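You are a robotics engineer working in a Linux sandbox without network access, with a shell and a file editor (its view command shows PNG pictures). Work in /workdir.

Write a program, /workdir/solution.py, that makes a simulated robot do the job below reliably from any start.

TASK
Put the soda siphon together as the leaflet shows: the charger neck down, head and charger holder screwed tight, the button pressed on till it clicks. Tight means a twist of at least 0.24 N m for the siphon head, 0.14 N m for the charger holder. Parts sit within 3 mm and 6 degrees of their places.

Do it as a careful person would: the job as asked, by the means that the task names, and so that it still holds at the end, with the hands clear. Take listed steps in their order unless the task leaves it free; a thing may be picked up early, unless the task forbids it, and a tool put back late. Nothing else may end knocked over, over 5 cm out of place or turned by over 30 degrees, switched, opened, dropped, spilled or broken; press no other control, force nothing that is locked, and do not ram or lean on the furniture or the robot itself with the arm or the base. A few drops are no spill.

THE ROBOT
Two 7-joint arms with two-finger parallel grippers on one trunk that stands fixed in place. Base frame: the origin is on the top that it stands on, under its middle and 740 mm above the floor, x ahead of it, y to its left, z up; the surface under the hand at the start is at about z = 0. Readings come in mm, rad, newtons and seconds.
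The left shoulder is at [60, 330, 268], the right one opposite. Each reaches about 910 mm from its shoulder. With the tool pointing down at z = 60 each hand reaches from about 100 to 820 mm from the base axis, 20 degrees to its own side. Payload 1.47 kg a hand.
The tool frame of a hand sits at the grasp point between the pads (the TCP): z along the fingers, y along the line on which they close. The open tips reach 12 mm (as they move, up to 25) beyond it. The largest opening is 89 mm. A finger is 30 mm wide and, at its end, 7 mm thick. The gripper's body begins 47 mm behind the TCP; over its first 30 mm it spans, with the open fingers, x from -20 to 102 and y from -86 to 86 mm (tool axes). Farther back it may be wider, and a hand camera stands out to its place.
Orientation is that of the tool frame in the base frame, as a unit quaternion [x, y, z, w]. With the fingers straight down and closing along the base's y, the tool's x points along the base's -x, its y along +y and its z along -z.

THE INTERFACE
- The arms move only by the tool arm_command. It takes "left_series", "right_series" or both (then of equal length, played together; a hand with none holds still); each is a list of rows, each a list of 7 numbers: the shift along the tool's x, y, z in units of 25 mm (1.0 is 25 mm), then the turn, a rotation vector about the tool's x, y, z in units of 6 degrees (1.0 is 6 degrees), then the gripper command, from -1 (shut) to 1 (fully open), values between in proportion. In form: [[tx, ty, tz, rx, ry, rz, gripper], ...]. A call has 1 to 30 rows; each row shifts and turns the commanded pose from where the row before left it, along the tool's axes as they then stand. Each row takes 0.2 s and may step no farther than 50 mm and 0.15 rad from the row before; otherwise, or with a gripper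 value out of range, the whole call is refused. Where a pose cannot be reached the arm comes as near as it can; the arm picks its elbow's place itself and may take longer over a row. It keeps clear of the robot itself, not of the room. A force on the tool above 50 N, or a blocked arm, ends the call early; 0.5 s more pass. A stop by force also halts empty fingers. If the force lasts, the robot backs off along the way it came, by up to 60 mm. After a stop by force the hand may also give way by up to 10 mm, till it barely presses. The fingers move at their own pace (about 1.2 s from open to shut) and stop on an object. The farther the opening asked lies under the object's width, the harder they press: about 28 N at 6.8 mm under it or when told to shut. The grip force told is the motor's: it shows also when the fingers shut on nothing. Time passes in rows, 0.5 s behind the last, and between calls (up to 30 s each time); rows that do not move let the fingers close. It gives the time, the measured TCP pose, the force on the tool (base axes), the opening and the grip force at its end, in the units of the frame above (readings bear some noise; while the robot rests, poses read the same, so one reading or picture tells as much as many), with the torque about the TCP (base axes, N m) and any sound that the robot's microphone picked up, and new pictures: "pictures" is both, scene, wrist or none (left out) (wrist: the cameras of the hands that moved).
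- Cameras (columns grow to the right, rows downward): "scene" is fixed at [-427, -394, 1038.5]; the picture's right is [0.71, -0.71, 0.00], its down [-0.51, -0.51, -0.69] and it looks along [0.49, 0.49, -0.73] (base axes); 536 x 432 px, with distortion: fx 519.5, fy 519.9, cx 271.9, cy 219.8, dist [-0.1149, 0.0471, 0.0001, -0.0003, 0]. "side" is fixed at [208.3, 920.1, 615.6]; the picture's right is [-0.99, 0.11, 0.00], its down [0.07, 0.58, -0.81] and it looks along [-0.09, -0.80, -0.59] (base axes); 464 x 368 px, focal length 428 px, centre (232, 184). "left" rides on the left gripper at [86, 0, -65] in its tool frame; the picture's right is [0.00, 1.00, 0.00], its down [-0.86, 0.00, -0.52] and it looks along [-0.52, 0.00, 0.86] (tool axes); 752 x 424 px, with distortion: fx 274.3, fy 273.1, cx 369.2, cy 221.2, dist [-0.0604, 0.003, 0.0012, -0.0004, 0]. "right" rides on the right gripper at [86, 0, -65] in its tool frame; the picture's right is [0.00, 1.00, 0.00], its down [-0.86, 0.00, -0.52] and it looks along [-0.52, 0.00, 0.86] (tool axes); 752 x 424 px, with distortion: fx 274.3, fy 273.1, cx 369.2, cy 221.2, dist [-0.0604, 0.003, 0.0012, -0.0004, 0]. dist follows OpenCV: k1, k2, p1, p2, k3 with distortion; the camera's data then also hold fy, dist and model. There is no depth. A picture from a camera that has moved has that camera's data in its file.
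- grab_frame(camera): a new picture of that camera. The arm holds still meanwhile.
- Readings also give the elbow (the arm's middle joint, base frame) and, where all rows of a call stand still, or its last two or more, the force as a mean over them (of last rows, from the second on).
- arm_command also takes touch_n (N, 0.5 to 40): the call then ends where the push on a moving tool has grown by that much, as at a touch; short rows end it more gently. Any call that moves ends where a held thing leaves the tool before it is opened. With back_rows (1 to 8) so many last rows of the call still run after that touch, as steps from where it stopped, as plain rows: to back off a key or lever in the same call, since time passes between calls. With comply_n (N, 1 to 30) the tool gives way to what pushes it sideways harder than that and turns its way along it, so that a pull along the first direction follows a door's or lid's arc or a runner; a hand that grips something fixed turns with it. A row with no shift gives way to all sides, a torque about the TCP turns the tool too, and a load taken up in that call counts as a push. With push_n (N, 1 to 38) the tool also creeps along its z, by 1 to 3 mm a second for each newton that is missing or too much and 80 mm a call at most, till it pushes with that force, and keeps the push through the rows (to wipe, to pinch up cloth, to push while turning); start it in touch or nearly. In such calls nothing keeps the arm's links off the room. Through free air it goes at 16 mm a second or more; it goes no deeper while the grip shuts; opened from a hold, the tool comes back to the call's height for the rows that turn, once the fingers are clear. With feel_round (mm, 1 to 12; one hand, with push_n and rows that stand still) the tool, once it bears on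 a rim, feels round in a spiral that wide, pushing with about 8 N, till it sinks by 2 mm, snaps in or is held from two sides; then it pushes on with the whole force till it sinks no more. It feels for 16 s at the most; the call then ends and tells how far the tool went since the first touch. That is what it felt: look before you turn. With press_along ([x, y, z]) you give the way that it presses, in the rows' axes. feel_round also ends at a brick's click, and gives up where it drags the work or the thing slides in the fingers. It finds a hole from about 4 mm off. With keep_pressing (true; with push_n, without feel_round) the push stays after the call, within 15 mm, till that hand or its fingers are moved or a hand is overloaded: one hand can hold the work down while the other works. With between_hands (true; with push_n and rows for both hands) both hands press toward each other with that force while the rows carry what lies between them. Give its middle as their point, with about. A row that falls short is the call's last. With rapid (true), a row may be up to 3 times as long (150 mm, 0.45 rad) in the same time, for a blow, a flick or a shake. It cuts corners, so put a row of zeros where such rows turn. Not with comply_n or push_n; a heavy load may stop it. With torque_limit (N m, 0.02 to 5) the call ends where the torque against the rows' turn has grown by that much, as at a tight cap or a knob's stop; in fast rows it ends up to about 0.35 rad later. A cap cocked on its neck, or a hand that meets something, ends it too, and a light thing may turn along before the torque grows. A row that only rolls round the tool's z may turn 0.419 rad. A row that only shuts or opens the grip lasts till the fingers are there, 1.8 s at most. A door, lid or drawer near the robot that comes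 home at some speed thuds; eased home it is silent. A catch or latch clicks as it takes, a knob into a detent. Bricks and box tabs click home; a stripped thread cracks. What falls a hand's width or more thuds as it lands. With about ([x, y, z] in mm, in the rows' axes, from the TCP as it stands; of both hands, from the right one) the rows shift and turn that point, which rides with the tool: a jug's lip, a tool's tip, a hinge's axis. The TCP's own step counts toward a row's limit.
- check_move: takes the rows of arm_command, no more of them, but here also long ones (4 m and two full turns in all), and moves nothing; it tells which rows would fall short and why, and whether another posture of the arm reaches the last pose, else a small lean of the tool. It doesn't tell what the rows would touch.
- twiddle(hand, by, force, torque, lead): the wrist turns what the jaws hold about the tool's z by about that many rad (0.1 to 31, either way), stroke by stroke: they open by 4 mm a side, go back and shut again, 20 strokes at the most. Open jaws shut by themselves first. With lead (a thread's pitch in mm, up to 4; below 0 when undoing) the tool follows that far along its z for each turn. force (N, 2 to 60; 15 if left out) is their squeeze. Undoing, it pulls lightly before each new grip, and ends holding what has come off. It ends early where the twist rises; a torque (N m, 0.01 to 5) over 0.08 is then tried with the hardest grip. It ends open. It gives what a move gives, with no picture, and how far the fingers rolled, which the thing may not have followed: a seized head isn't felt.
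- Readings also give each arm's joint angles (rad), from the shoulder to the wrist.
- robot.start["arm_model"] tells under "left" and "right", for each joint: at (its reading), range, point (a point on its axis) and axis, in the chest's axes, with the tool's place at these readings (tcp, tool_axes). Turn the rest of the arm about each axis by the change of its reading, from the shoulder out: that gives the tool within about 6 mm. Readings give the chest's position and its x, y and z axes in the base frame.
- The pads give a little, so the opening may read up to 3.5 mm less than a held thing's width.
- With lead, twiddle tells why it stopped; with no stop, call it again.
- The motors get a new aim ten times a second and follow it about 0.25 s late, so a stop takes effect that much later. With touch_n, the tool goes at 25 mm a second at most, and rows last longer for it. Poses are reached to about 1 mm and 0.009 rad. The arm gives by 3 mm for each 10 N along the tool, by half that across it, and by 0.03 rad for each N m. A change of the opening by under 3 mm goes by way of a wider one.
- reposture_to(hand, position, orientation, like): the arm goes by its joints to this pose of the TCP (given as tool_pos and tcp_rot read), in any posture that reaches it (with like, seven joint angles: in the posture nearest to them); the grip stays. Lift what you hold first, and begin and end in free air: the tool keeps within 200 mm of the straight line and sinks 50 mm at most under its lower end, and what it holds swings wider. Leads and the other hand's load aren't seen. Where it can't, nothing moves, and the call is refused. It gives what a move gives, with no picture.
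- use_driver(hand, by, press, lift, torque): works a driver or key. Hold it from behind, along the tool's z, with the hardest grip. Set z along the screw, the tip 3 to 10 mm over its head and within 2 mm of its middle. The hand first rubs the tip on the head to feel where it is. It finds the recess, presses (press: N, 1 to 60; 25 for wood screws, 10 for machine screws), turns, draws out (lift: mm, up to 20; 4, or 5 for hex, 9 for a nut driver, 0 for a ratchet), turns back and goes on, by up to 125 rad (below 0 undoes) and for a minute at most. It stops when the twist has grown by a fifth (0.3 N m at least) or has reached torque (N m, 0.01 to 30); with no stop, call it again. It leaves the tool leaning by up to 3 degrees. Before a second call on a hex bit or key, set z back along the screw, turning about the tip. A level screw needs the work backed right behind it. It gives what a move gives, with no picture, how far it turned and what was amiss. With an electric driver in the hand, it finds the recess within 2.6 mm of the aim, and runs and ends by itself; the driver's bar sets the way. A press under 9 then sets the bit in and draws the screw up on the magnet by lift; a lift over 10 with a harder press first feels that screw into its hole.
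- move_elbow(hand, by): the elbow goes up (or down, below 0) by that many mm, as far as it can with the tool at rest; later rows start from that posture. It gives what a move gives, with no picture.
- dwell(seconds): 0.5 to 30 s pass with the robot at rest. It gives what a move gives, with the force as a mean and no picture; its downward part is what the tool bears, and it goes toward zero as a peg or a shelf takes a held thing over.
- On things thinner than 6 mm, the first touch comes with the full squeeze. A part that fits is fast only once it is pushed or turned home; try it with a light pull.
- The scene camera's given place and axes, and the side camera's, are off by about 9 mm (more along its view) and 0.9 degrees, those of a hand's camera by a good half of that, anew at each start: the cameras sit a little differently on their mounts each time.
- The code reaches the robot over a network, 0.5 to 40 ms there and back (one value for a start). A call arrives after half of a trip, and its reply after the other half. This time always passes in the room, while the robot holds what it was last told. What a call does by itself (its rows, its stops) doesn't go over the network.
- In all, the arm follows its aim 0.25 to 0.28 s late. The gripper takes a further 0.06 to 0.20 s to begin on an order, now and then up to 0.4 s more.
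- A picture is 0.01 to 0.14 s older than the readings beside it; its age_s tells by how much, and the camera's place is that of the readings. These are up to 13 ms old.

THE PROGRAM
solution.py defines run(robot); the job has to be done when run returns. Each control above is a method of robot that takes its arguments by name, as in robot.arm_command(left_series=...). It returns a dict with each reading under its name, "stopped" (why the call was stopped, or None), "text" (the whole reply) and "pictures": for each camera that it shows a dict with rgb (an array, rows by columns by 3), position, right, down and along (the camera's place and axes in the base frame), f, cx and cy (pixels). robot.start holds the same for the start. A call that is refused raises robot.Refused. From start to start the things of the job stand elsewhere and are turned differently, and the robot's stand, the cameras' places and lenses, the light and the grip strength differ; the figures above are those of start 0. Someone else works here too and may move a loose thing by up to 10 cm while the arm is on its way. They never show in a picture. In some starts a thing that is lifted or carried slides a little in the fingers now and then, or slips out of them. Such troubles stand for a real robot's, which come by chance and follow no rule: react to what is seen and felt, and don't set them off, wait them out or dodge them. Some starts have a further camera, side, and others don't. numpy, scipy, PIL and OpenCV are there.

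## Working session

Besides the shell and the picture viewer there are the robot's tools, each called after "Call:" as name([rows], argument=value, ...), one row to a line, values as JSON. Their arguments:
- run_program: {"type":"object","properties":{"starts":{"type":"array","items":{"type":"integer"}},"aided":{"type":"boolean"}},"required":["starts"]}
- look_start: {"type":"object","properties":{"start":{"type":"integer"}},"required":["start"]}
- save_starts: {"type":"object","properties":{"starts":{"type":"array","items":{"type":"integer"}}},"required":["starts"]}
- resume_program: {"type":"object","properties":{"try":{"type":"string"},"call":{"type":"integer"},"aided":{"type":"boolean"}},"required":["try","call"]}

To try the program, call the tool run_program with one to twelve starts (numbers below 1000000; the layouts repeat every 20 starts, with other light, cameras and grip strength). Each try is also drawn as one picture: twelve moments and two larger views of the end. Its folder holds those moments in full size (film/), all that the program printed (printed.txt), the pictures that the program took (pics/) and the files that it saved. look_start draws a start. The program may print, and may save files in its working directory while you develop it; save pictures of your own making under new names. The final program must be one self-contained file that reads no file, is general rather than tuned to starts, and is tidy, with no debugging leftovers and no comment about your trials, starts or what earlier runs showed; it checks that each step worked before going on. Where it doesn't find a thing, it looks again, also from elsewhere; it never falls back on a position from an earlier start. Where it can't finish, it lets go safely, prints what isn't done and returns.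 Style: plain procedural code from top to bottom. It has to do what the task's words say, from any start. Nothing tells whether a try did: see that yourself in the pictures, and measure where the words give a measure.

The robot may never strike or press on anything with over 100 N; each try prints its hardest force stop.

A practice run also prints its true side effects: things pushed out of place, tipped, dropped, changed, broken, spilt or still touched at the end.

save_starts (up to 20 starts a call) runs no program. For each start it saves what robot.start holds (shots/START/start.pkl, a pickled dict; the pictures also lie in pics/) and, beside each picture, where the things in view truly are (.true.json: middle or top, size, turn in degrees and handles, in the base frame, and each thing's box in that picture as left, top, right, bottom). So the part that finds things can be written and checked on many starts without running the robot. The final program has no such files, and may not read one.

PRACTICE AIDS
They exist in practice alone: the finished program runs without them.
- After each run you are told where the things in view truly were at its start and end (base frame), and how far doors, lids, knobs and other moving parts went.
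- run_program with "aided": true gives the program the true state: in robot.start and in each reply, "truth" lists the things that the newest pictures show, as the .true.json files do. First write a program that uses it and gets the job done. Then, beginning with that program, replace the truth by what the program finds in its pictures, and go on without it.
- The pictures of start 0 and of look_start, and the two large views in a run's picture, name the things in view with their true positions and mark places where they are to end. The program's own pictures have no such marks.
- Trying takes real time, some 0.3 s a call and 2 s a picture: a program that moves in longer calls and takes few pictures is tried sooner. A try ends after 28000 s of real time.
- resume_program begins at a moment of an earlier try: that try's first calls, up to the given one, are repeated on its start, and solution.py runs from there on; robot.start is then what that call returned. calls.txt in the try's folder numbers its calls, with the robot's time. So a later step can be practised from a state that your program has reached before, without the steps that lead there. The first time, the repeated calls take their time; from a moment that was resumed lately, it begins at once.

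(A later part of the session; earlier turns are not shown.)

Call:
run_program(starts=[18], aided=true)

```text
start 18: the program ran to its end; ended at 25 s after 23 calls; force stops 0; side effects: none; picture: runs/002_start18/film.png
truly, at the start (base frame, mm): siphon bottle middle [334.0, -496.0, 70.0], turned -6.0 degrees; level tube middle [101.0, -68.0, 21.0], turned -27.0 degrees; riser tube middle [91.0, -175.0, 74.0], turned -42.0 degrees; gasket ring middle [161.0, -371.0, 4.0], turned 43.0 degrees; gas charger middle [202.0, -12.0, 32.0], turned 143.0 degrees; siphon head middle [394.0, -205.0, 35.0], turned 128.0 degrees; push button middle [257.0, -129.0, 8.0], turned -58.0 degrees; charger holder middle [448.0, -432.0, 36.0], turned -64.0 degrees; soda siphon leaflet middle [550.0, -42.0, 133.0], turned -39.0 degrees
truly, at the end (base frame, mm): siphon bottle middle [334.0, -496.0, 70.0], turned -6.0 degrees; level tube middle [101.0, -68.0, 21.0], turned -27.0 degrees; riser tube middle [91.0, -175.0, 74.0], turned -42.0 degrees; gasket ring middle [161.0, -371.0, 4.0], turned 43.0 degrees; gas charger middle [202.0, -12.0, 32.0], turned 143.0 degrees; siphon head middle [394.0, -205.0, 35.0], turned 128.0 degrees; push button middle [257.0, -129.0, 8.0], turned -58.0 degrees; charger holder middle [448.0, -432.0, 36.0], turned -64.0 degrees
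8.0], 'yaw': 43.0, 'tilt': 0, 'foot_top_z': [0.0, 8.0]}, {'name': 'gas charger', 'centre': [202.0, -12.0, 32.0], 'size': [18.0, 18.0, 64.0], 'yaw': 143.0, 'tilt': 0, 'foot_top_z': [0.0, 64.0]}, {'name': 'siphon head', 'centre': [394.0, -205.0, 35.0], 'size': [106.0, 51.0, 70.0], 'yaw': 128.0, 'tilt': 0, 'foot_top_z': [0.0, 70.0]}, {'name': 'push button', 'centre': [257.0, -129.0, 8.0], 'size': [19.0, 19.0, 15.0], 'yaw': -58.0, 'tilt': 0, 'foot_top_z': [0.0, 15.0]}, {'name': 'charger holder', 'centre': [448.0, -432.0, 36.0], 'size': [36.0, 36.0, 72.0], 'yaw': -64.0, 'tilt': 0, 'foot_top_z': [0.0, 72.0]}, {'name': 'soda siphon leaflet', 'centre': [550.0, -42.0, 133.0], 'size': [420.0, 193.0, 265.0], 'yaw': -39.0, 'tilt': 0, 'foot_top_z': [0.0, 265.0]}, {'name': 'tube holder', 'centre': [91.0, -175.0, 38.0], 'size': [220.0, 70.0, 75.0], 'yaw': -42.0, 'tilt': 0, 'foot_top_z': [0.0, 75.0]}]}
right move [ 397.1 -206.   230. ] err [-1.5  0.6 -0.7] rot 0.34 t 9.3 q [-0.932, -0.864, 1.018, 2.358, 0.717, 1.389, 2.866]
right move [ 366.6 -228.   230. ] err [ 1.3 -0.1 -0.7] rot 0.24 t 11.2 q [-0.52, -1.018, 0.607, 2.78, 0.937, 1.117, 1.988]
right move [ 366.6 -228.   122.2] err [ 0.8 -0.   0.6] rot 0.37 t 12.3 q [-0.496, -0.775, 0.869, 2.93, 1.281, 0.756, 1.777]
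right move [ 367.4 -228.   230. ] err [-0.9 -0.2  0.5] rot 0.74 t 13.7 q [-0.515, -1.028, 0.607, 2.78, 0.929, 1.119, 2.002]
right move [ 414.4 -444.2  230. ] err [ 0.8  0.4 -1.3] rot 0.27 t 15.5 q [-0.923, -0.593, 0.424, 2.621, 0.74, 0.916, 1.838]
right move [ 414.4 -444.2  122.2] err [0.9 0.3 0. ] rot 0.47 t 16.7 q [-0.845, -0.323, 0.478, 2.751, 0.949, 0.538, 1.625]
right move [ 415.3 -443.9  230. ] err [-1.1  0.9 -1.2] rot 0.35 t 17.9 q [-0.925, -0.6, 0.426, 2.625, 0.742, 0.92, 1.84]
right move [ 341.9 -498.9  230. ] err [-0.6 -0.1  2.1] rot 0.35 t 19.8 q [-1.267, -0.611, 0.618, 2.475, 0.368, 1.21, 2.616]
right move [ 341.9 -498.9  198.4] err [ 0.5 -0.1  0.1] rot 0.37 t 20.7 q [-1.286, -0.586, 0.681, 2.546, 0.396, 1.103, 2.611]
right move [ 342.4 -499.   230. ] err [-0.4 -0.3 -0.2] rot 0.25 t 21.6 q [-1.283, -0.621, 0.637, 2.482, 0.375, 1.203, 2.611]
right move [ 308.2 -486.6  230. ] err [-0.1  0.  -1.8] rot 0.37 t 22.9 q [-1.054, -1.1, 0.379, 2.913, 0.656, 0.972, 2.395]
right move [ 308.2 -486.6  191.6] err [ 0.2 -0.9  1.6] rot 0.4 t 23.7 q [-1.021, -1.049, 0.433, 2.986, 0.719, 0.85, 2.37]
right move [ 350 -450  350] err [-1.4  2.  -0.3] rot 0.43 t 25.2 q [-1.127, -0.679, 0.501, 2.196, 0.304, 1.557, 2.416]
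```

```bash
cd /workdir; ls runs/002_start18 runs/002_start18/pics | head -60; cut -c1-1500 runs/002_start18/printed.txt | sed -n 2,32p; head -5 runs/002_start18/calls.txt | cut -c1-300
```

```text
runs/002_start18:
bottle1.pkl
bottle2.pkl
calls.txt
film
film.png
head1.pkl
head2.pkl
holder1.pkl
pics
printed.txt
solution.py

runs/002_start18/pics:
000_left.json
000_left.png
000_right.json
000_right.png
000_scene.json
000_scene.png
000_side.json
000_side.png
007_right.json
007_right.png
012_right.json
012_right.png
016_right.json
016_right.png
021_right.json
021_right.png
026_right.json
026_right.png
['Refused', 'start']
{'stopped': None, 'text': 'every row is in reach', 'every row is in reach': '', 'truth': [{'name': 'siphon bottle', 'centre': [334.0, -496.0, 70.0], 'size': [60.0, 60.0, 140.0], 'yaw': -6.0, 'tilt': 0, 'foot_top_z': [0.0, 140.0]}, {'name': 'level tube', 'centre': [101.0, -68.0, 21.0], 'size': [32.0, 32.0, 41.0], 'yaw': -27.0, 'tilt': 0, 'foot_top_z': [0.0, 41.0]}, {'name': 'riser tube', 'centre': [91.0, -175.0, 74.0], 'size': [26.0, 26.0, 136.0], 'yaw': -42.0, 'tilt': 0, 'foot_top_z': [6.0, 142.0]}, {'name': 'gasket ring', 'centre': [161.0, -371.0, 4.0], 'size': [31.0, 31.0, 8.0], 'yaw': 43.0, 'tilt': 0, 'foot_top_z': [0.0, 8.0]}, {'name': 'gas charger', 'centre': [202.0, -12.0, 32.0], 'size': [18.0, 18.0, 64.0], 'yaw': 143.0, 'tilt': 0, 'foot_top_z': [0.0, 64.0]}, {'name': 'siphon head', 'centre': [394.0, -205.0, 35.0], 'size': [106.0, 51.0, 70.0], 'yaw': 128.0, 'tilt': 0, 'foot_top_z': [0.0, 70.0]}, {'name': 'push button', 'centre': [257.0, -129.0, 8.0], 'size': [19.0, 19.0, 15.0], 'yaw': -58.0, 'tilt': 0, 'foot_top_z': [0.0, 15.0]}, {'name': 'charger holder', 'centre': [448.0, -432.0, 36.0], 'size': [36.0, 36.0, 72.0], 'yaw': -64.0, 'tilt': 0, 'foot_top_z':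 [0.0, 72.0]}, {'name': 'soda siphon leaflet', 'centre': [550.0, -42.0, 133.0], 'size': [420.0, 193.0, 265.0], 'yaw': -39.0, 'tilt': 0, 'foot_top_z': [0.0, 265.0]}], 'pictures': {}}
left move [300 350 400] err [0.3 0.9 0.3] rot 0.0 t 3.4 q [0.723, -0.873, -0.401, 2.149, -0.314, 1.813, -2.763]
time_s: 3.4
left_tool_pos: [300.3, 350.9, 400.3]
left_tcp_rot: [0.0, 1.0, 0.0, 0.0]
left_ft_force: [0.1, -0.2, 0.0]
left_wrist_torque: [0.03, 0.02, 0.0]
left_opening: 88.8
left_gripper_force: 0.0
left_joint angles: [0.723, -0.873, -0.401, 2.149, -0.314, 1.813, -2.763]
left_elbow: [-70.3, 473.2, 495.0]
right_tool_pos: [337.3, -506.6, 348.1]
right_tcp_rot: [0.0, 1.0, 0.0, 0.0]
right_ft_force: [-0.9, 0.0, -0.2]
right_wrist_torque: [0.0, -0.03, 0.01]
right_opening: 88.7
right_gripper_force: 0.0
right_joint angles: [-1.019, -0.541, 0.33, 2.164, 0.168, 1.494, 2.396]
right_elbow: [18.6, -229.1, 544.7]
left joints allow a turn about the tool's z of: [1.571, -6.283]
chest position: [0.0, -0.1, 268.0]
chest axes: [[1.0, 0.0, 0.0], [0.0, 1.0, 0.0], [0.0, 0.0, 1.0]]
right move [ 337.3 -506.6  348.1] err [0. 0. 0.] rot 0.0 t 4.1 q [-1.019, -0.541, 0.33, 2.164, 0.168, 1.494, 2.396]
right move [ 397.3 -205.   348.1] err [ 0.   0.3 -0.4] rot 0.11 t 6.4 q [-0.974, -0.803, 0.862, 2.046, 0.578, 1.67, 2.915]
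right move [ 397.3 -205.   132. ] err [-0.2 -1.   0.8] rot 0.23 t 8.1 q [-0.997, -0.806, 1.269, 2.508, 0.867, 1.129, 2.822]
{'stopped': None, 'text': 'taken', 'taken': '', 'truth': [{'name': 'siphon bottle', 'centre': [334.0, -496.0, 70.0], 'size': [60.0, 60.0, 140.0], 'yaw': -6.0, 'tilt': 0, 'foot_top_z': [0.0, 140.0]}, {'name': 'level tube', 'centre': [101.0, -68.0, 21.0], 'size': [32.0, 32.0, 41.0], 'yaw': -27.0, 'tilt': 0, 'foot_top_z': [0.0, 41.0]}, {'name': 'riser tube', 'centre': [91.0, -175.0, 74.0], 'size': [26.0, 26.0, 136.0], 'yaw': -42.0, 'tilt': 0, 'foot_top_z': [6.0, 142.0]}, {'name': 'gasket ring', 'centre': [161.0, -371.0, 4.0], 'size': [31.0, 31.0, 8.0], 'yaw': 43.0, 'tilt': 0, 'foot_top_z': [0.0, 8.0]}, {'name': 'gas charger', 'centre': [202.0, -12.0, 32.0], 'size': [18.0, 18.0, 64.0], 'yaw': 143.0, 'tilt': 0, 'foot_top_z': [0.0, 64.0]}, {'name': 'siphon head', 'centre': [394.0, -205.0, 35.0], 'size': [106.0, 51.0, 70.0], 'yaw': 128.0, 'tilt': 0, 'foot_top_z': [0.0, 70.0]}, {'name': 'push button', 'centre': [257.0, -129.0, 8.0], 'size': [19.0, 19.0, 15.0], 'yaw': -58.0, 'tilt': 0, 'foot_top_z': [0.0, 15.0]}, {'name': 'charger holder', 'centre': [448.0, -432.0, 36.0], 'size': [36.0, 36.0, 72.0], 'yaw': -64.0, 'tilt': 0, 'foot_top_z': [0.0, 72.0]}, {'name': 'soda siphon leaflet', 'centre': [550.0, -42.0, 133.0], 'size': [420.0, 193.0, 265.0], 'yaw': -39.0, 'tilt': 0, 'foot_top_z': [0.0, 265.0]}, {'name': 'tube holder', 'centre': [91.0, -175.0, 38.0], 'size': [220.0, 70.0, 75.0], 'yaw': -42.0, 'tilt': 0, 'foot_top_z': [0.0, 75.0]}]}
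right move [ 397.1 -206.   230. ] err [-1.5  0.6 -0.7] rot 0.34 t 9.3 q [-0.932, -0.864, 1.018, 2.358, 0.717, 1.389, 2.866]
right move [ 366.6 -228.   230. ] err [ 1.3 -0.1 -0.7] rot 0.24 t 11.2 q [-0.52, -1.018, 0.607, 2.78, 0.937, 1.117, 1.988]
right move [ 366.6 -228.   122.2] err [ 0.8 -0.   0.6] rot 0.37 t 12.3 q [-0.496, -0.775, 0.869, 2.93, 1.281, 0.756, 1.777]
right move [ 367.4 -228.   230. ] err [-0.9 -0.2  0.5] rot 0.74 t 13.7 q [-0.515, -1.028, 0.607, 2.78, 0.929, 1.119, 2.002]
1 0.1 s check_move
2 3.4 s arm_command
3 4.1 s arm_command
4 6.4 s arm_command
5 8.1 s arm_command
```

View /workdir/runs/002_start18/film.png

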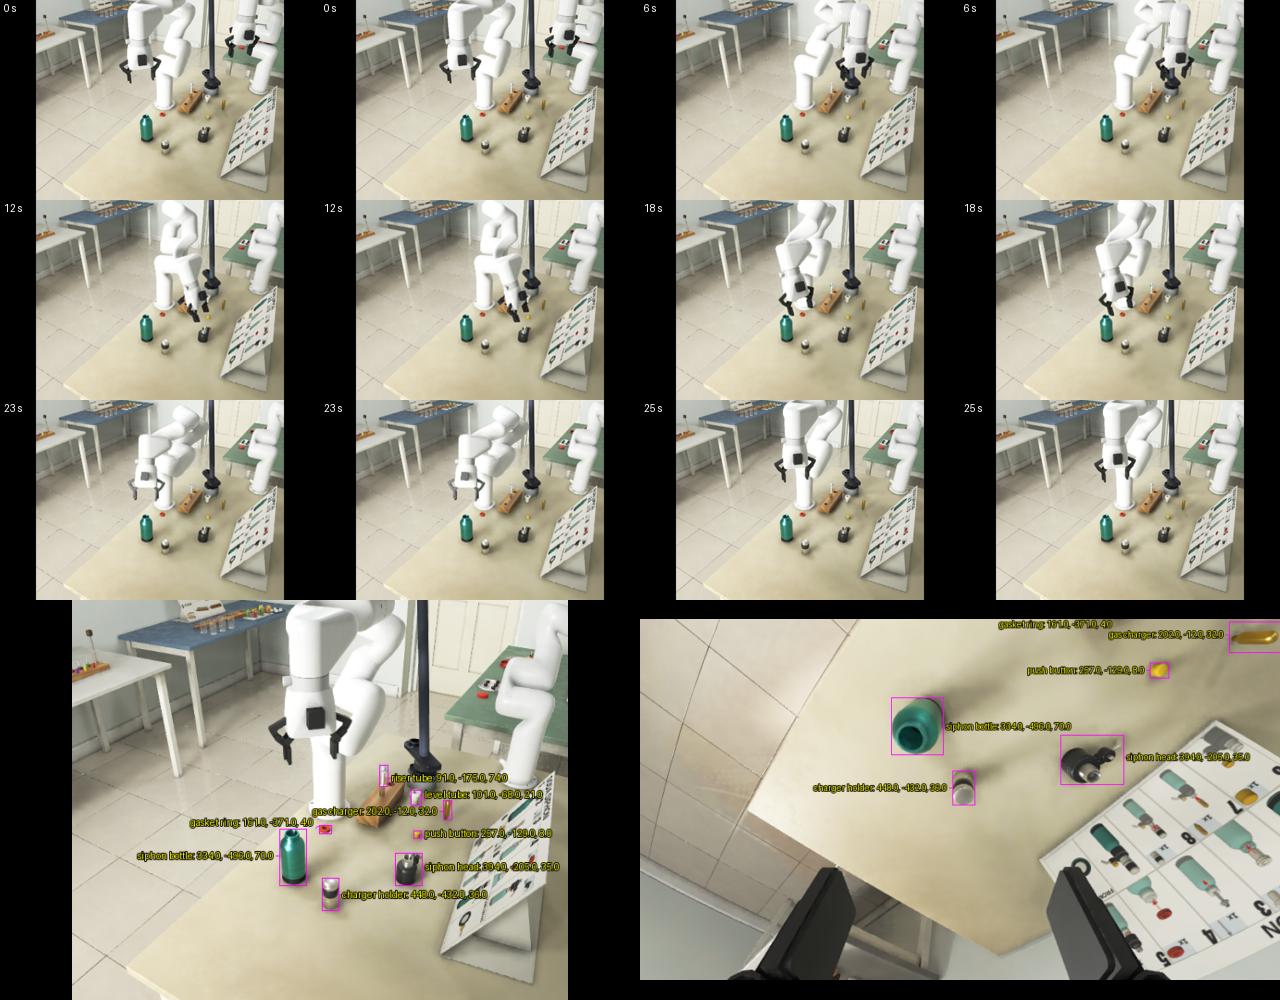

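```bash
cd /workdir; cat > /tmp/c.py <<'E'
import cv2,numpy as np,glob,sys
fs=sorted(glob.glob('runs/002_start18/pics/0*_right.png'))[1:]
ims=[cv2.resize(cv2.rotate(cv2.imread(f)[70:330,240:500],cv2.ROTATE_180),None,fx=2.4,fy=2.4,interpolation=cv2.INTER_CUBIC) for f in fs]
ims.append(ims[0]*0)
cv2.imwrite('v/a.png',np.vstack([np.hstack(ims[:3]),np.hstack(ims[3:6])]))
E
python3 /tmp/c.py
```

```text
(no output)
```

View /workdir/v/a.png

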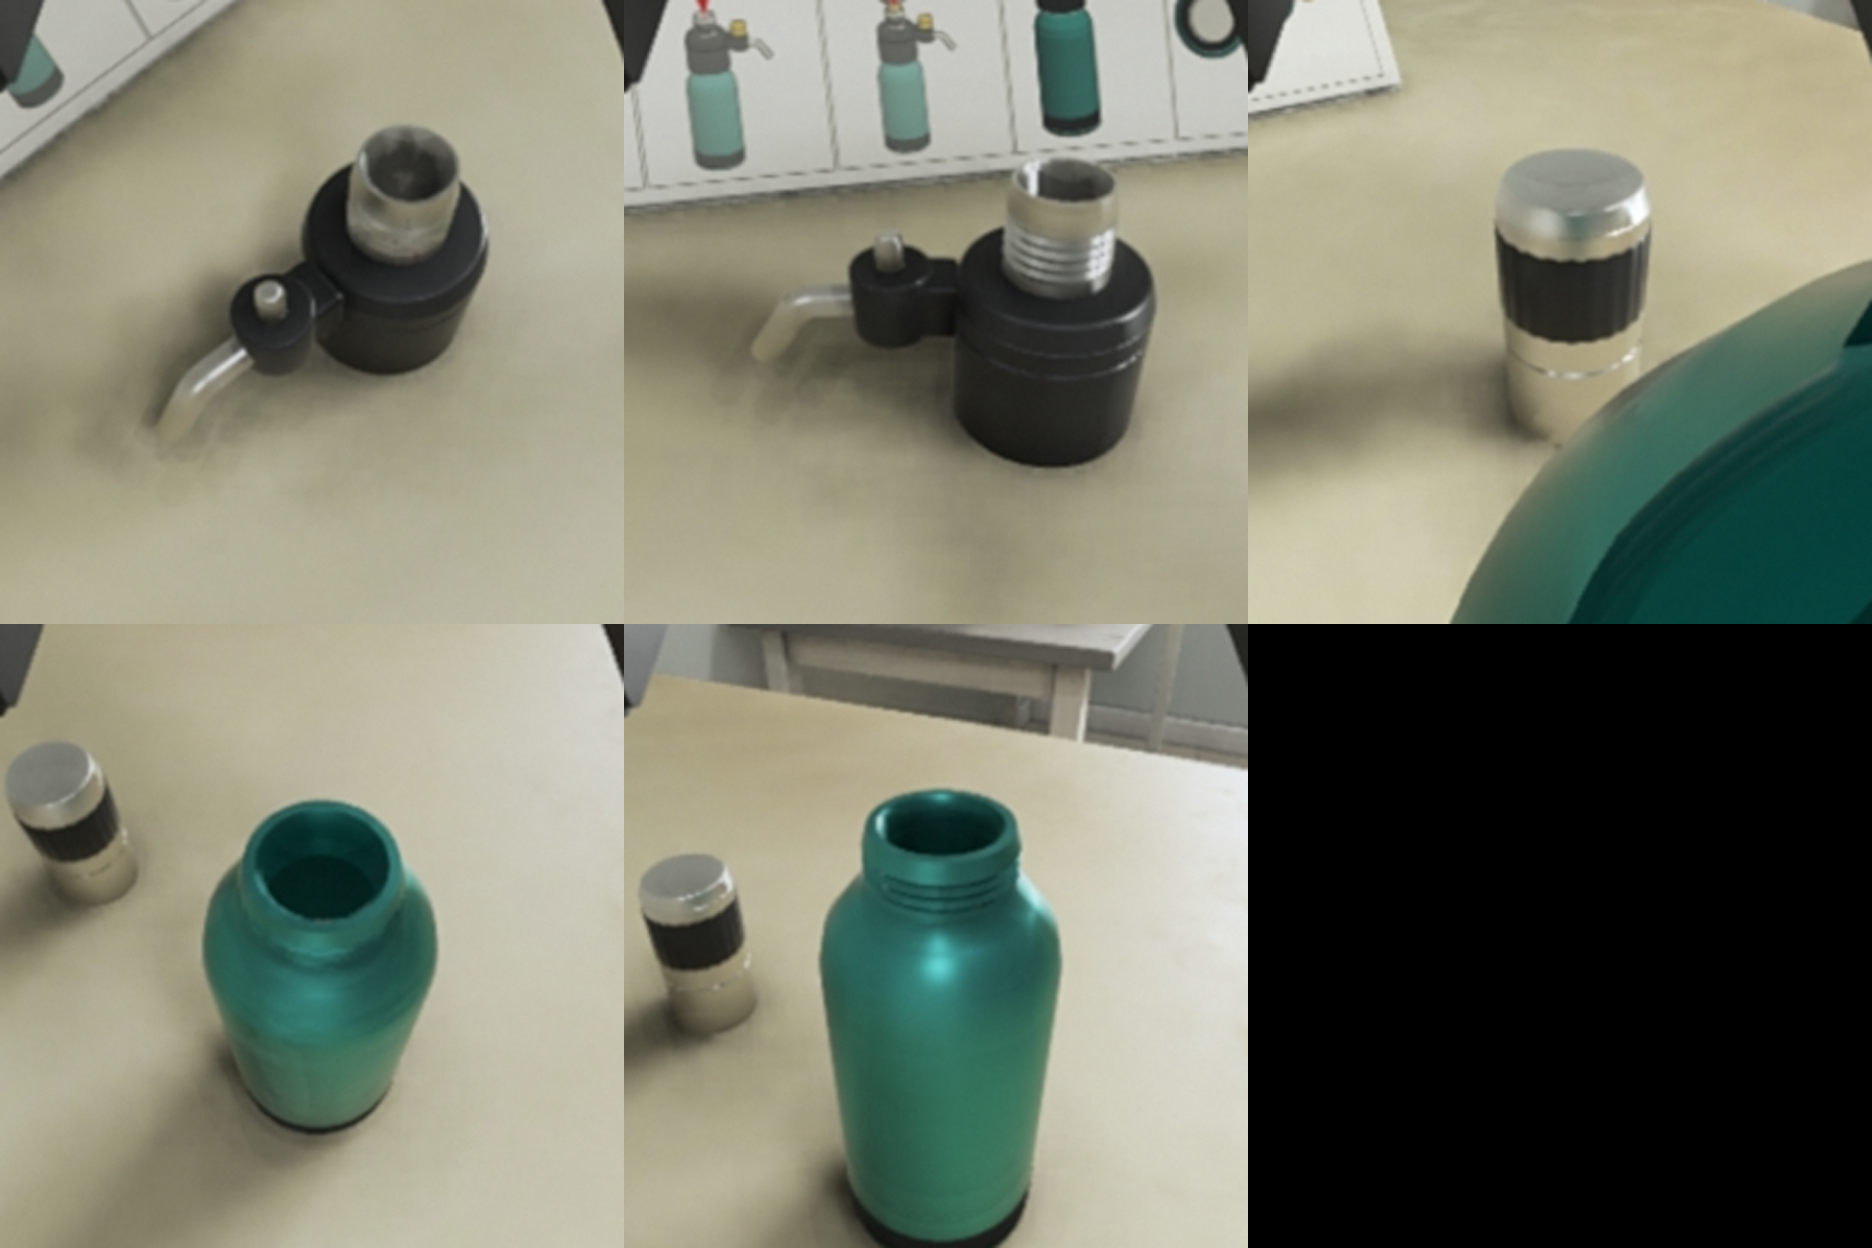

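```bash
cd /workdir; cat > /tmp/k.py <<'E'
import pickle,numpy as np
from scipy.spatial.transform import Rotation as Rot
np.set_printoptions(precision=3,suppress=True,linewidth=160)
def zero(m):
    P=np.array(m['point']);A=np.array(m['axis']);q=m['at'];t=np.array(m['tcp']);R=np.array(m['tool_axes']).T
    P=P.copy();A=A/np.linalg.norm(A,axis=1)[:,None]
    for i in range(6,-1,-1):
        Q=Rot.from_rotvec(-A[i]*q[i]).as_matrix()
        P[i+1:]=(P[i+1:]-P[i])@Q.T+P[i];A[i+1:]=A[i+1:]@Q.T;t=Q@(t-P[i])+P[i];R=Q@R
    return P,A,t,R
for s in (0,5,18):
    st=pickle.load(open(f'shots/{s}/start.pkl','rb'))
    for h in('left','right'):
        P,A,t,R=zero(st['arm_model'][h])
        if s==0: print(h);print(np.hstack([P,A]));print(R)
        print(s,h,t,st['arm_model'][h]['range'][1],st['chest position'])
for s in range(20):
    st=pickle.load(open(f'shots/{s}/start.pkl','rb'))
    o=[]
    for h in('left','right'):
        p=st['pictures'][h];R=Rot.from_quat(st[h+'_tcp_rot']).as_matrix()
        o+=list(R.T@(p['position']-np.array(st[h+'_tool_pos'])))+list(np.array(st['arm_model'][h]['tcp'])+[0,0,268]-st[h+'_tool_pos'])
    print(s,np.round(o,1),st['left_joint angles'],st['right_joint angles'])
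E
python3 /tmp/k.py; python3 -c "import torch" ; python3 -c "import numba"; python3 -c "import sklearn"; python3 -c "import matplotlib"; which gcc g++ cc; python3 --version
```

```text
left
[[ 60.    330.      0.      0.      0.     -1.   ]
 [ 60.    330.      0.     -0.      1.      0.   ]
 [ 60.016 329.971 293.008   0.     -0.     -1.   ]
 [112.474 330.014 293.018  -0.      1.      0.   ]
 [ 35.021 329.976 635.593  -0.      0.     -1.   ]
 [ 35.021 329.976 635.593  -0.      1.     -0.   ]
 [-40.96  329.988 732.593  -0.     -0.     -1.   ]]
[[-1.  0.  0.]
 [-0. -1.  0.]
 [ 0.  0.  1.]]
0 left [-40.952 330.076 882.393] [-2.02458, 2.05949] [-0.2, 0.0, 267.8]
right
[[  60.    -330.       0.       0.       0.       1.   ]
 [  60.    -330.       0.       0.       1.       0.   ]
 [  60.026 -330.01   293.086   -0.      -0.       1.   ]
 [ 112.513 -329.979  293.014   -0.       1.       0.   ]
 [  34.991 -330.011  635.474    0.       0.       1.   ]
 [  34.991 -330.011  635.474   -0.       1.       0.   ]
 [ -40.974 -329.986  732.479   -0.       0.       1.   ]]
[[-1.  0. -0.]
 [-0. -1.  0.]
 [-0.  0.  1.]]
0 right [ -40.977 -330.062  882.279] [-2.02458, 2.05949] [-0.2, 0.0, 267.8]
5 left [-40.94  330.079 882.365] [-2.02458, 2.05949] [-0.1, -0.0, 268.1]
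5 right [ -41.054 -330.032  882.368] [-2.02458, 2.05949] [-0.1, -0.0, 268.1]
18 left [-41.042 330.051 882.317] [-2.02458, 2.05949] [0.0, -0.1, 268.0]
18 right [ -41.001 -330.163  882.304] [-2.02458, 2.05949] [0.0, -0.1, 268.0]
0 [ 86.1   0.7 -64.7  -0.1   0.1   0.   87.2   0.7 -65.4  -0.2   0.   -0.1] [-0.955, -0.698, 0.524, 2.248, 0.326, 1.524, 2.588] [0.806, 0.143, 0.101, 1.644, -0.014, 1.356, -2.231]
1 [ 86.5  -0.4 -64.6   0.1   0.    0.1  86.2  -0.7 -65.5   0.    0.    0.1] [0.696, -0.007, 0.096, 1.627, 0.0, 1.522, -2.349] [-1.026, -0.468, 0.393, 2.114, 0.175, 1.466, 2.452]
2 [ 86.   -0.2 -64.3   0.1  -0.2  -0.2  86.2   0.9 -65.5  -0.1  -0.1   0.1] [-0.901, -0.686, 0.384, 2.243, 0.241, 1.548, 2.539] [0.733, 0.061, 0.117, 1.658, -0.007, 1.422, -2.292]
3 [ 86.9  -0.1 -64.5  -0.2   0.    0.   86.7  -0.6 -65.2   0.   -0.1   0.3] [0.445, 0.115, 0.236, 1.676, -0.028, 1.353, -2.456] [-0.773, -0.461, 0.627, 2.159, 0.269, 1.372, 2.89]
4 [ 86.    0.3 -64.5   0.2  -0.1   0.   87.8   0.3 -65.2  -0.1   0.2   0. ] [-1.141, -0.267, -0.094, 2.03, -0.026, 1.379, 1.915] [0.538, 0.18, 0.194, 1.585, -0.035, 1.379, -2.409]
5 [ 87.2   0.  -64.3   0.    0.1   0.2  86.1  -0.6 -65.4   0.    0.    0.2] [0.546, 0.171, 0.168, 1.471, -0.028, 1.503, -2.428] [-1.183, -0.267, -0.058, 2.028, -0.016, 1.381, 1.906]
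6 [ 86.4   0.2 -64.6   0.3   0.    0.2  86.6  -0.1 -64.9  -0.1   0.1   0.1] [-0.885, -0.55, 0.499, 2.248, 0.257, 1.395, 2.646] [0.562, 0.19, 0.175, 1.566, -0.033, 1.388, -2.403]
7 [ 86.7  -0.5 -64.7   0.   -0.2   0.2  86.1  -0.6 -65.2   0.1   0.1   0. ] [0.445, 0.171, 0.283, 1.492, -0.047, 1.485, -2.414] [-1.45, -0.236, -0.084, 1.791, -0.019, 1.585, 1.609]
8 [ 85.7  -0.1 -64.4   0.    0.    0.   86.    0.8 -65.4   0.1   0.    0. ] [0.873, -0.052, 0.091, 1.595, 0.005, 1.597, -2.178] [-1.18, -0.244, -0.059, 1.841, -0.014, 1.545, 1.904]
9 [ 86.4  -0.2 -64.4   0.1   0.    0.   86.   -0.5 -65.3   0.    0.    0.1] [-1.0, -0.531, 0.527, 2.023, 0.258, 1.587, 2.613] [0.576, 0.176, 0.129, 1.395, -0.023, 1.571, -2.438]
10 [ 86.4   0.3 -64.5   0.1   0.    0.1  86.8   0.2 -65.3   0.2   0.2   0. ] [1.054, -0.424, -0.377, 1.96, -0.152, 1.578, -2.435] [1.431, -0.457, -0.855, 2.103, -0.347, 1.363, -2.438]
11 [ 85.8   0.2 -64.7   0.1   0.2   0.2  86.    0.5 -65.3   0.    0.    0.1] [-1.04, -0.407, 0.438, 2.192, 0.175, 1.325, 2.464] [0.871, -0.051, 0.096, 1.613, 0.005, 1.58, -2.175]
12 [ 86.5  -0.3 -64.5   0.3  -0.1  -0.1  86.   -0.6 -65.5   0.1  -0.1   0.2] [-0.962, -0.623, 0.391, 2.117, 0.225, 1.609, 2.513] [0.848, -0.117, 0.089, 1.768, 0.01, 1.491, -2.206]
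13 [ 86.8   0.1 -64.3   0.3  -0.2   0.1  86.8  -0.9 -65.5   0.   -0.4   0.1] [-1.379, -0.358, 0.796, 2.094, 0.262, 1.312, 2.459] [0.768, 0.042, 0.066, 1.686, -0.003, 1.414, -2.306]
14 [ 86.9  -0.4 -64.3  -0.2  -0.1   0.   85.9  -0.8 -65.3  -0.1   0.   -0.1] [0.651, -0.288, 0.152, 1.836, 0.044, 1.59, -2.344] [1.272, -0.771, -0.761, 2.29, -0.504, 1.48, -2.417]
15 [ 86.5  -0.3 -64.6   0.2  -0.2   0.   85.7  -0.3 -65.    0.1  -0.2   0. ] [-0.836, -0.386, 0.391, 2.108, 0.147, 1.393, 2.646] [0.806, 0.122, 0.079, 1.522, -0.009, 1.497, -2.258]
16 [ 86.5  -0.4 -64.5   0.1   0.    0.   86.   -0.7 -65.4  -0.1   0.    0.1] [1.058, -0.557, -0.398, 2.061, -0.206, 1.602, -2.431] [1.045, -0.525, -0.405, 2.199, -0.201, 1.433, -2.424]
17 [ 86.3   0.5 -64.3   0.    0.    0.   87.    0.  -65.4   0.   -0.1   0. ] [-0.752, -0.621, 0.166, 2.122, 0.096, 1.634, 2.531] [1.648, -1.026, -0.906, 1.944, -0.784, 1.878, -2.37]
18 [ 86.4  -0.1 -64.6   0.    0.1   0.   85.6  -0.6 -65.    0.2  -0.1   0. ] [0.953, -0.065, 0.007, 1.611, 0.0, 1.595, -2.182] [-1.019, -0.541, 0.33, 2.164, 0.168, 1.494, 2.396]
19 [ 86.3   0.4 -64.6   0.    0.1  -0.1  86.4   0.6 -65.    0.   -0.1  -0.1] [-0.768, -0.597, 0.335, 2.169, 0.187, 1.543, 2.649] [1.096, -0.979, -0.585, 2.236, -0.485, 1.773, -2.503]
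Python 3.13.15Traceback (most recent call last):
  File "<string>", line 1, in <module>
    import torch
ModuleNotFoundError: No module named 'torch'
Traceback (most recent call last):
  File "<string>", line 1, in <module>
    import numba
ModuleNotFoundError: No module named 'numba'
Traceback (most recent call last):
  File "<string>", line 1, in <module>
    import sklearn
ModuleNotFoundError: No module named 'sklearn'
Traceback (most recent call last):
  File "<string>", line 1, in <module>
    import matplotlib
ModuleNotFoundError: No module named 'matplotlib'
which: no gcc in (/usr/local/sbin:/usr/local/bin:/usr/sbin:/usr/bin:/sbin:/bin)
which: no g++ in (/usr/local/sbin:/usr/local/bin:/usr/sbin:/usr/bin:/sbin:/bin)
which: no cc in (/usr/local/sbin:/usr/local/bin:/usr/sbin:/usr/bin:/sbin:/bin)
```

```bash
cd /workdir; for f in runs/002_start18/pics/0*right.json; do cut -c1-150 $f; echo; done; grep -n "move" runs/002_start18/printed.txt | cut -c1-200 | sed -n '4p;7p;10p;13p;16p'; python3 - <<'E'
import pickle,numpy as np
r=pickle.load(open('/workdir/runs/002_start18/head1.pkl','rb'))
print(r.keys(), r['pictures']['right'].keys())
E
```

```text
{"position": [251.7, -507.2, 413.1], "right": [0.0005, 1.0, 0.0008], "down": [0.8556, -0.0008, 0.5177], "along": [0.5177, 0.0004, -0.8556], "f": 274.3

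{"position": [311.5, -206.2, 198.3], "right": [0.001, 1.0, 0.0008], "down": [0.857, -0.0013, 0.5153], "along": [0.5153, 0.0001, -0.857], "f": 274.3, "

{"position": [287.3, -296.7, 145.4], "right": [-0.6442, 0.7649, 0.0044], "down": [0.4289, 0.3563, 0.8301], "along": [0.6334, 0.5366, -0.5576], "f": 27

{"position": [317.1, -481.0, 145.5], "right": [-0.347, 0.9378, 0.0057], "down": [0.5263, 0.1897, 0.8289], "along": [0.7763, 0.2906, -0.5594], "f": 274

{"position": [262.2, -469.4, 263.7], "right": [0.3426, 0.9395, -0.0038], "down": [0.8045, -0.2914, 0.5176], "along": [0.4853, -0.1804, -0.8556], "f": 

{"position": [209.6, -451.9, 216.4], "right": [0.3423, 0.9396, -0.0032], "down": [0.5285, -0.1898, 0.8275], "along": [0.7769, -0.285, -0.5615], "f": 2

27:right move [ 397.3 -205.   132. ] err [-0.2 -1.   0.8] rot 0.23 t 8.1 q [-0.997, -0.806, 1.269, 2.508, 0.867, 1.129, 2.822]
31:right move [ 366.6 -228.   122.2] err [ 0.8 -0.   0.6] rot 0.37 t 12.3 q [-0.496, -0.775, 0.869, 2.93, 1.281, 0.756, 1.777]
34:right move [ 414.4 -444.2  122.2] err [0.9 0.3 0. ] rot 0.47 t 16.7 q [-0.845, -0.323, 0.478, 2.751, 0.949, 0.538, 1.625]
37:right move [ 341.9 -498.9  198.4] err [ 0.5 -0.1  0.1] rot 0.37 t 20.7 q [-1.286, -0.586, 0.681, 2.546, 0.396, 1.103, 2.611]
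40:right move [ 308.2 -486.6  191.6] err [ 0.2 -0.9  1.6] rot 0.4 t 23.7 q [-1.021, -1.049, 0.433, 2.986, 0.719, 0.85, 2.37]
dict_keys(['stopped', 'text', 'taken', 'truth', 'pictures']) dict_keys(['position', 'right', 'down', 'along', 'f', 'cx', 'cy', 'fy', 'dist', 'model', 'age_s', 'rgb'])
```

```bash
cd /workdir; cat > dev/viz.py <<'E'
import cv2,numpy as np,pickle,json,glob
from scipy.spatial.transform import Rotation as Rot
np.set_printoptions(precision=2,suppress=True,linewidth=170)
def proj(c,P):
    P=np.atleast_2d(np.array(P,float))-c['position']
    z=P@np.array(c['along']);x=P@np.array(c['right'])/z;y=P@np.array(c['down'])/z
    k=c.get('dist',[0]*5);r2=x*x+y*y;f=1+k[0]*r2+k[1]*r2*r2+k[4]*r2**3
    xd=x*f+2*k[2]*x*y+k[3]*(r2+2*x*x);yd=y*f+k[2]*(r2+2*y*y)+2*k[3]*x*y
    return np.c_[c['f']*xd+c['cx'],c.get('fy',c['f'])*yd+c['cy']],z
def start(s): return pickle.load(open(f'/workdir/shots/{s}/start.pkl','rb'))
def things(s):
    T={}
    for f in glob.glob(f'/workdir/shots/{s}/pics/*.true.json'):
        for t in json.load(open(f))['things']: T[t['name']]=t
    return T
def tile(ims,n):
    h=max(i.shape[0] for i in ims);w=max(i.shape[1] for i in ims)
    ims=[np.pad(i,((0,h-i.shape[0]),(0,w-i.shape[1]),(0,0))) for i in ims]
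    while len(ims)%n: ims.append(ims[0]*0)
    return np.vstack([np.hstack(ims[i:i+n]) for i in range(0,len(ims),n)])
def bgr(c): return np.ascontiguousarray(c['rgb'][:,:,::-1])
def big(im,k): return cv2.resize(im,None,fx=k,fy=k,interpolation=cv2.INTER_CUBIC)
E
cat > /tmp/g.py <<'E'
import sys;sys.path.insert(0,'dev')
from viz import *
ims=[]
for s,cn in ((15,'side'),(19,'side'),(10,'scene'),(17,'side'),(4,'scene'),(3,'scene')):
    c=start(s)['pictures'][cn];im=bgr(c)
    # refine the picture offset with the true parts is skipped; grid in plane y=0
    k=1.5
    im=big(im,k)
    for z in range(0,1001,100):
        u,_=proj(c,[[x,0,z] for x in range(-300,101,20)]);cv2.polylines(im,[(u*k).astype(np.int32)],0,(0,0,255),1)
        cv2.putText(im,str(z),tuple(np.clip(u[0]*k,-999,9999).astype(int)),0,0.4,(0,0,255))
    for x in range(-300,101,100):
        u,_=proj(c,[[x,0,z] for z in range(0,1001,20)]);cv2.polylines(im,[(u*k).astype(np.int32)],0,(0,255,0) if x==0 else (255,0,0),1)
    ims.append(im)
cv2.imwrite('v/a.png',tile(ims,3))
E
python3 /tmp/g.py
```

```text
(no output)
```

View /workdir/v/a.png

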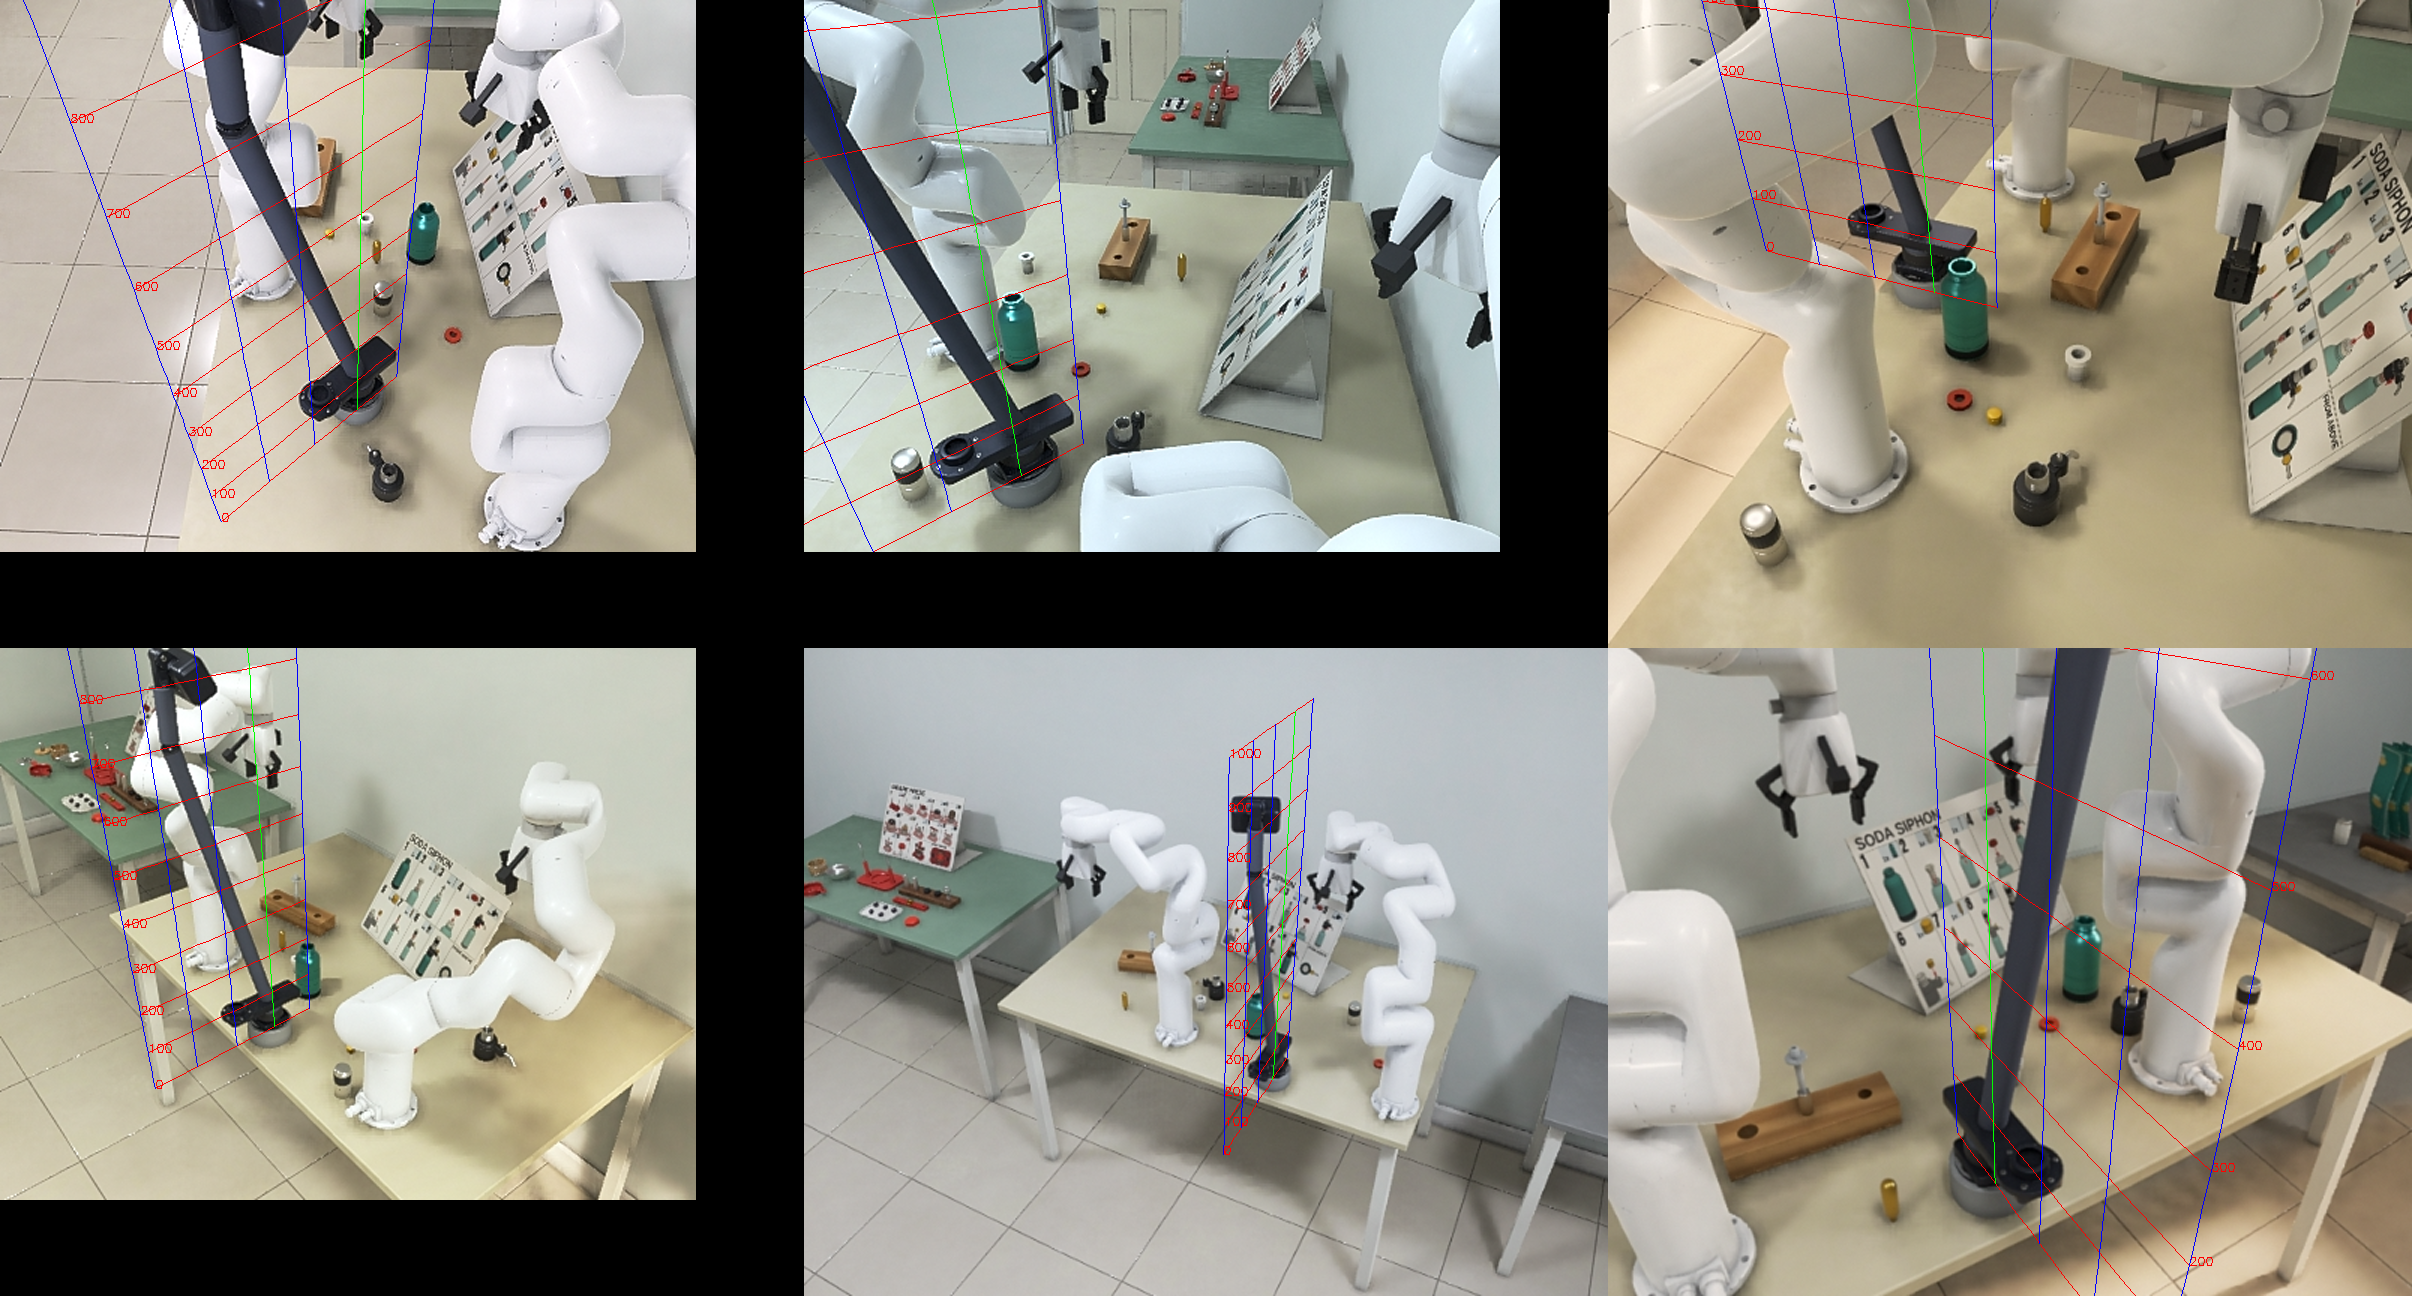

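```bash
cd /workdir; cat > /tmp/g2.py <<'E'
import sys;sys.path.insert(0,'dev')
from viz import *
P0=np.array([[0,0,0],[0,0,0],[0,0,293],[52.5,0,293],[-25,0,635.5],[-25,0,635.5],[-101,0,732.5]])
def frames(h,q):
    s=-1 if h=='left' else 1
    T=np.eye(4);T[:3,3]=[60,-330*s,268];out=[]
    for i in range(7):
        a=np.array([0,0,s]) if i%2==0 else np.array([0,1,0])
        M=np.eye(4);M[:3,:3]=Rot.from_rotvec(a*q[i]).as_matrix();M[:3,3]=P0[i]-M[:3,:3]@P0[i]
        T=T@M;out.append(T)
    return out
L=[(0,(0,0,-60),48),(0,(0,0,0),50),(1,(0,65,0),52),(1,(0,65,70),48),(1,(0,20,130),48),(1,(0,0,170),46),(2,(0,0,230),46),(2,(40,0,280),46),(2,(52.5,0,293),46),
(3,(52.5,-60,293),46),(3,(0,-50,370),44),(3,(-25,0,440),42),(4,(-25,0,490),40),(4,(-25,40,560),32),(4,(-25,55,635),38),(5,(-25,0,635.5),42),(5,(-101,0,635.5),42),(5,(-101,0,690),42),(6,(-101,0,750),40),(6,(-101,0,800),40),(6,(-101-86,0,882.3-65-10),22)]
ims=[]
for s,cn in ((17,'side'),(13,'scene'),(18,'scene'),(7,'scene')):
    st=start(s);c=st['pictures'][cn];k=2
    im=big(bgr(c),k)
    for h in('left','right'):
        F=frames(h,st[h+'_joint angles'])
        for j,p,r in L:
            u,z=proj(c,F[j][:3,:3]@p+F[j][:3,3])
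            if z[0]>100: cv2.circle(im,tuple(np.clip(u[0]*k,-9999,9999).astype(int)),int(r*c['f']/z[0]*k),[(0,0,255),(0,200,0),(255,0,0),(0,200,200),(255,0,255),(255,200,0),(0,100,255)][j],1)
    ims.append(im)
cv2.imwrite('v/a.png',tile(ims,2))
E
python3 /tmp/g2.py
```

```text
(no output)
```

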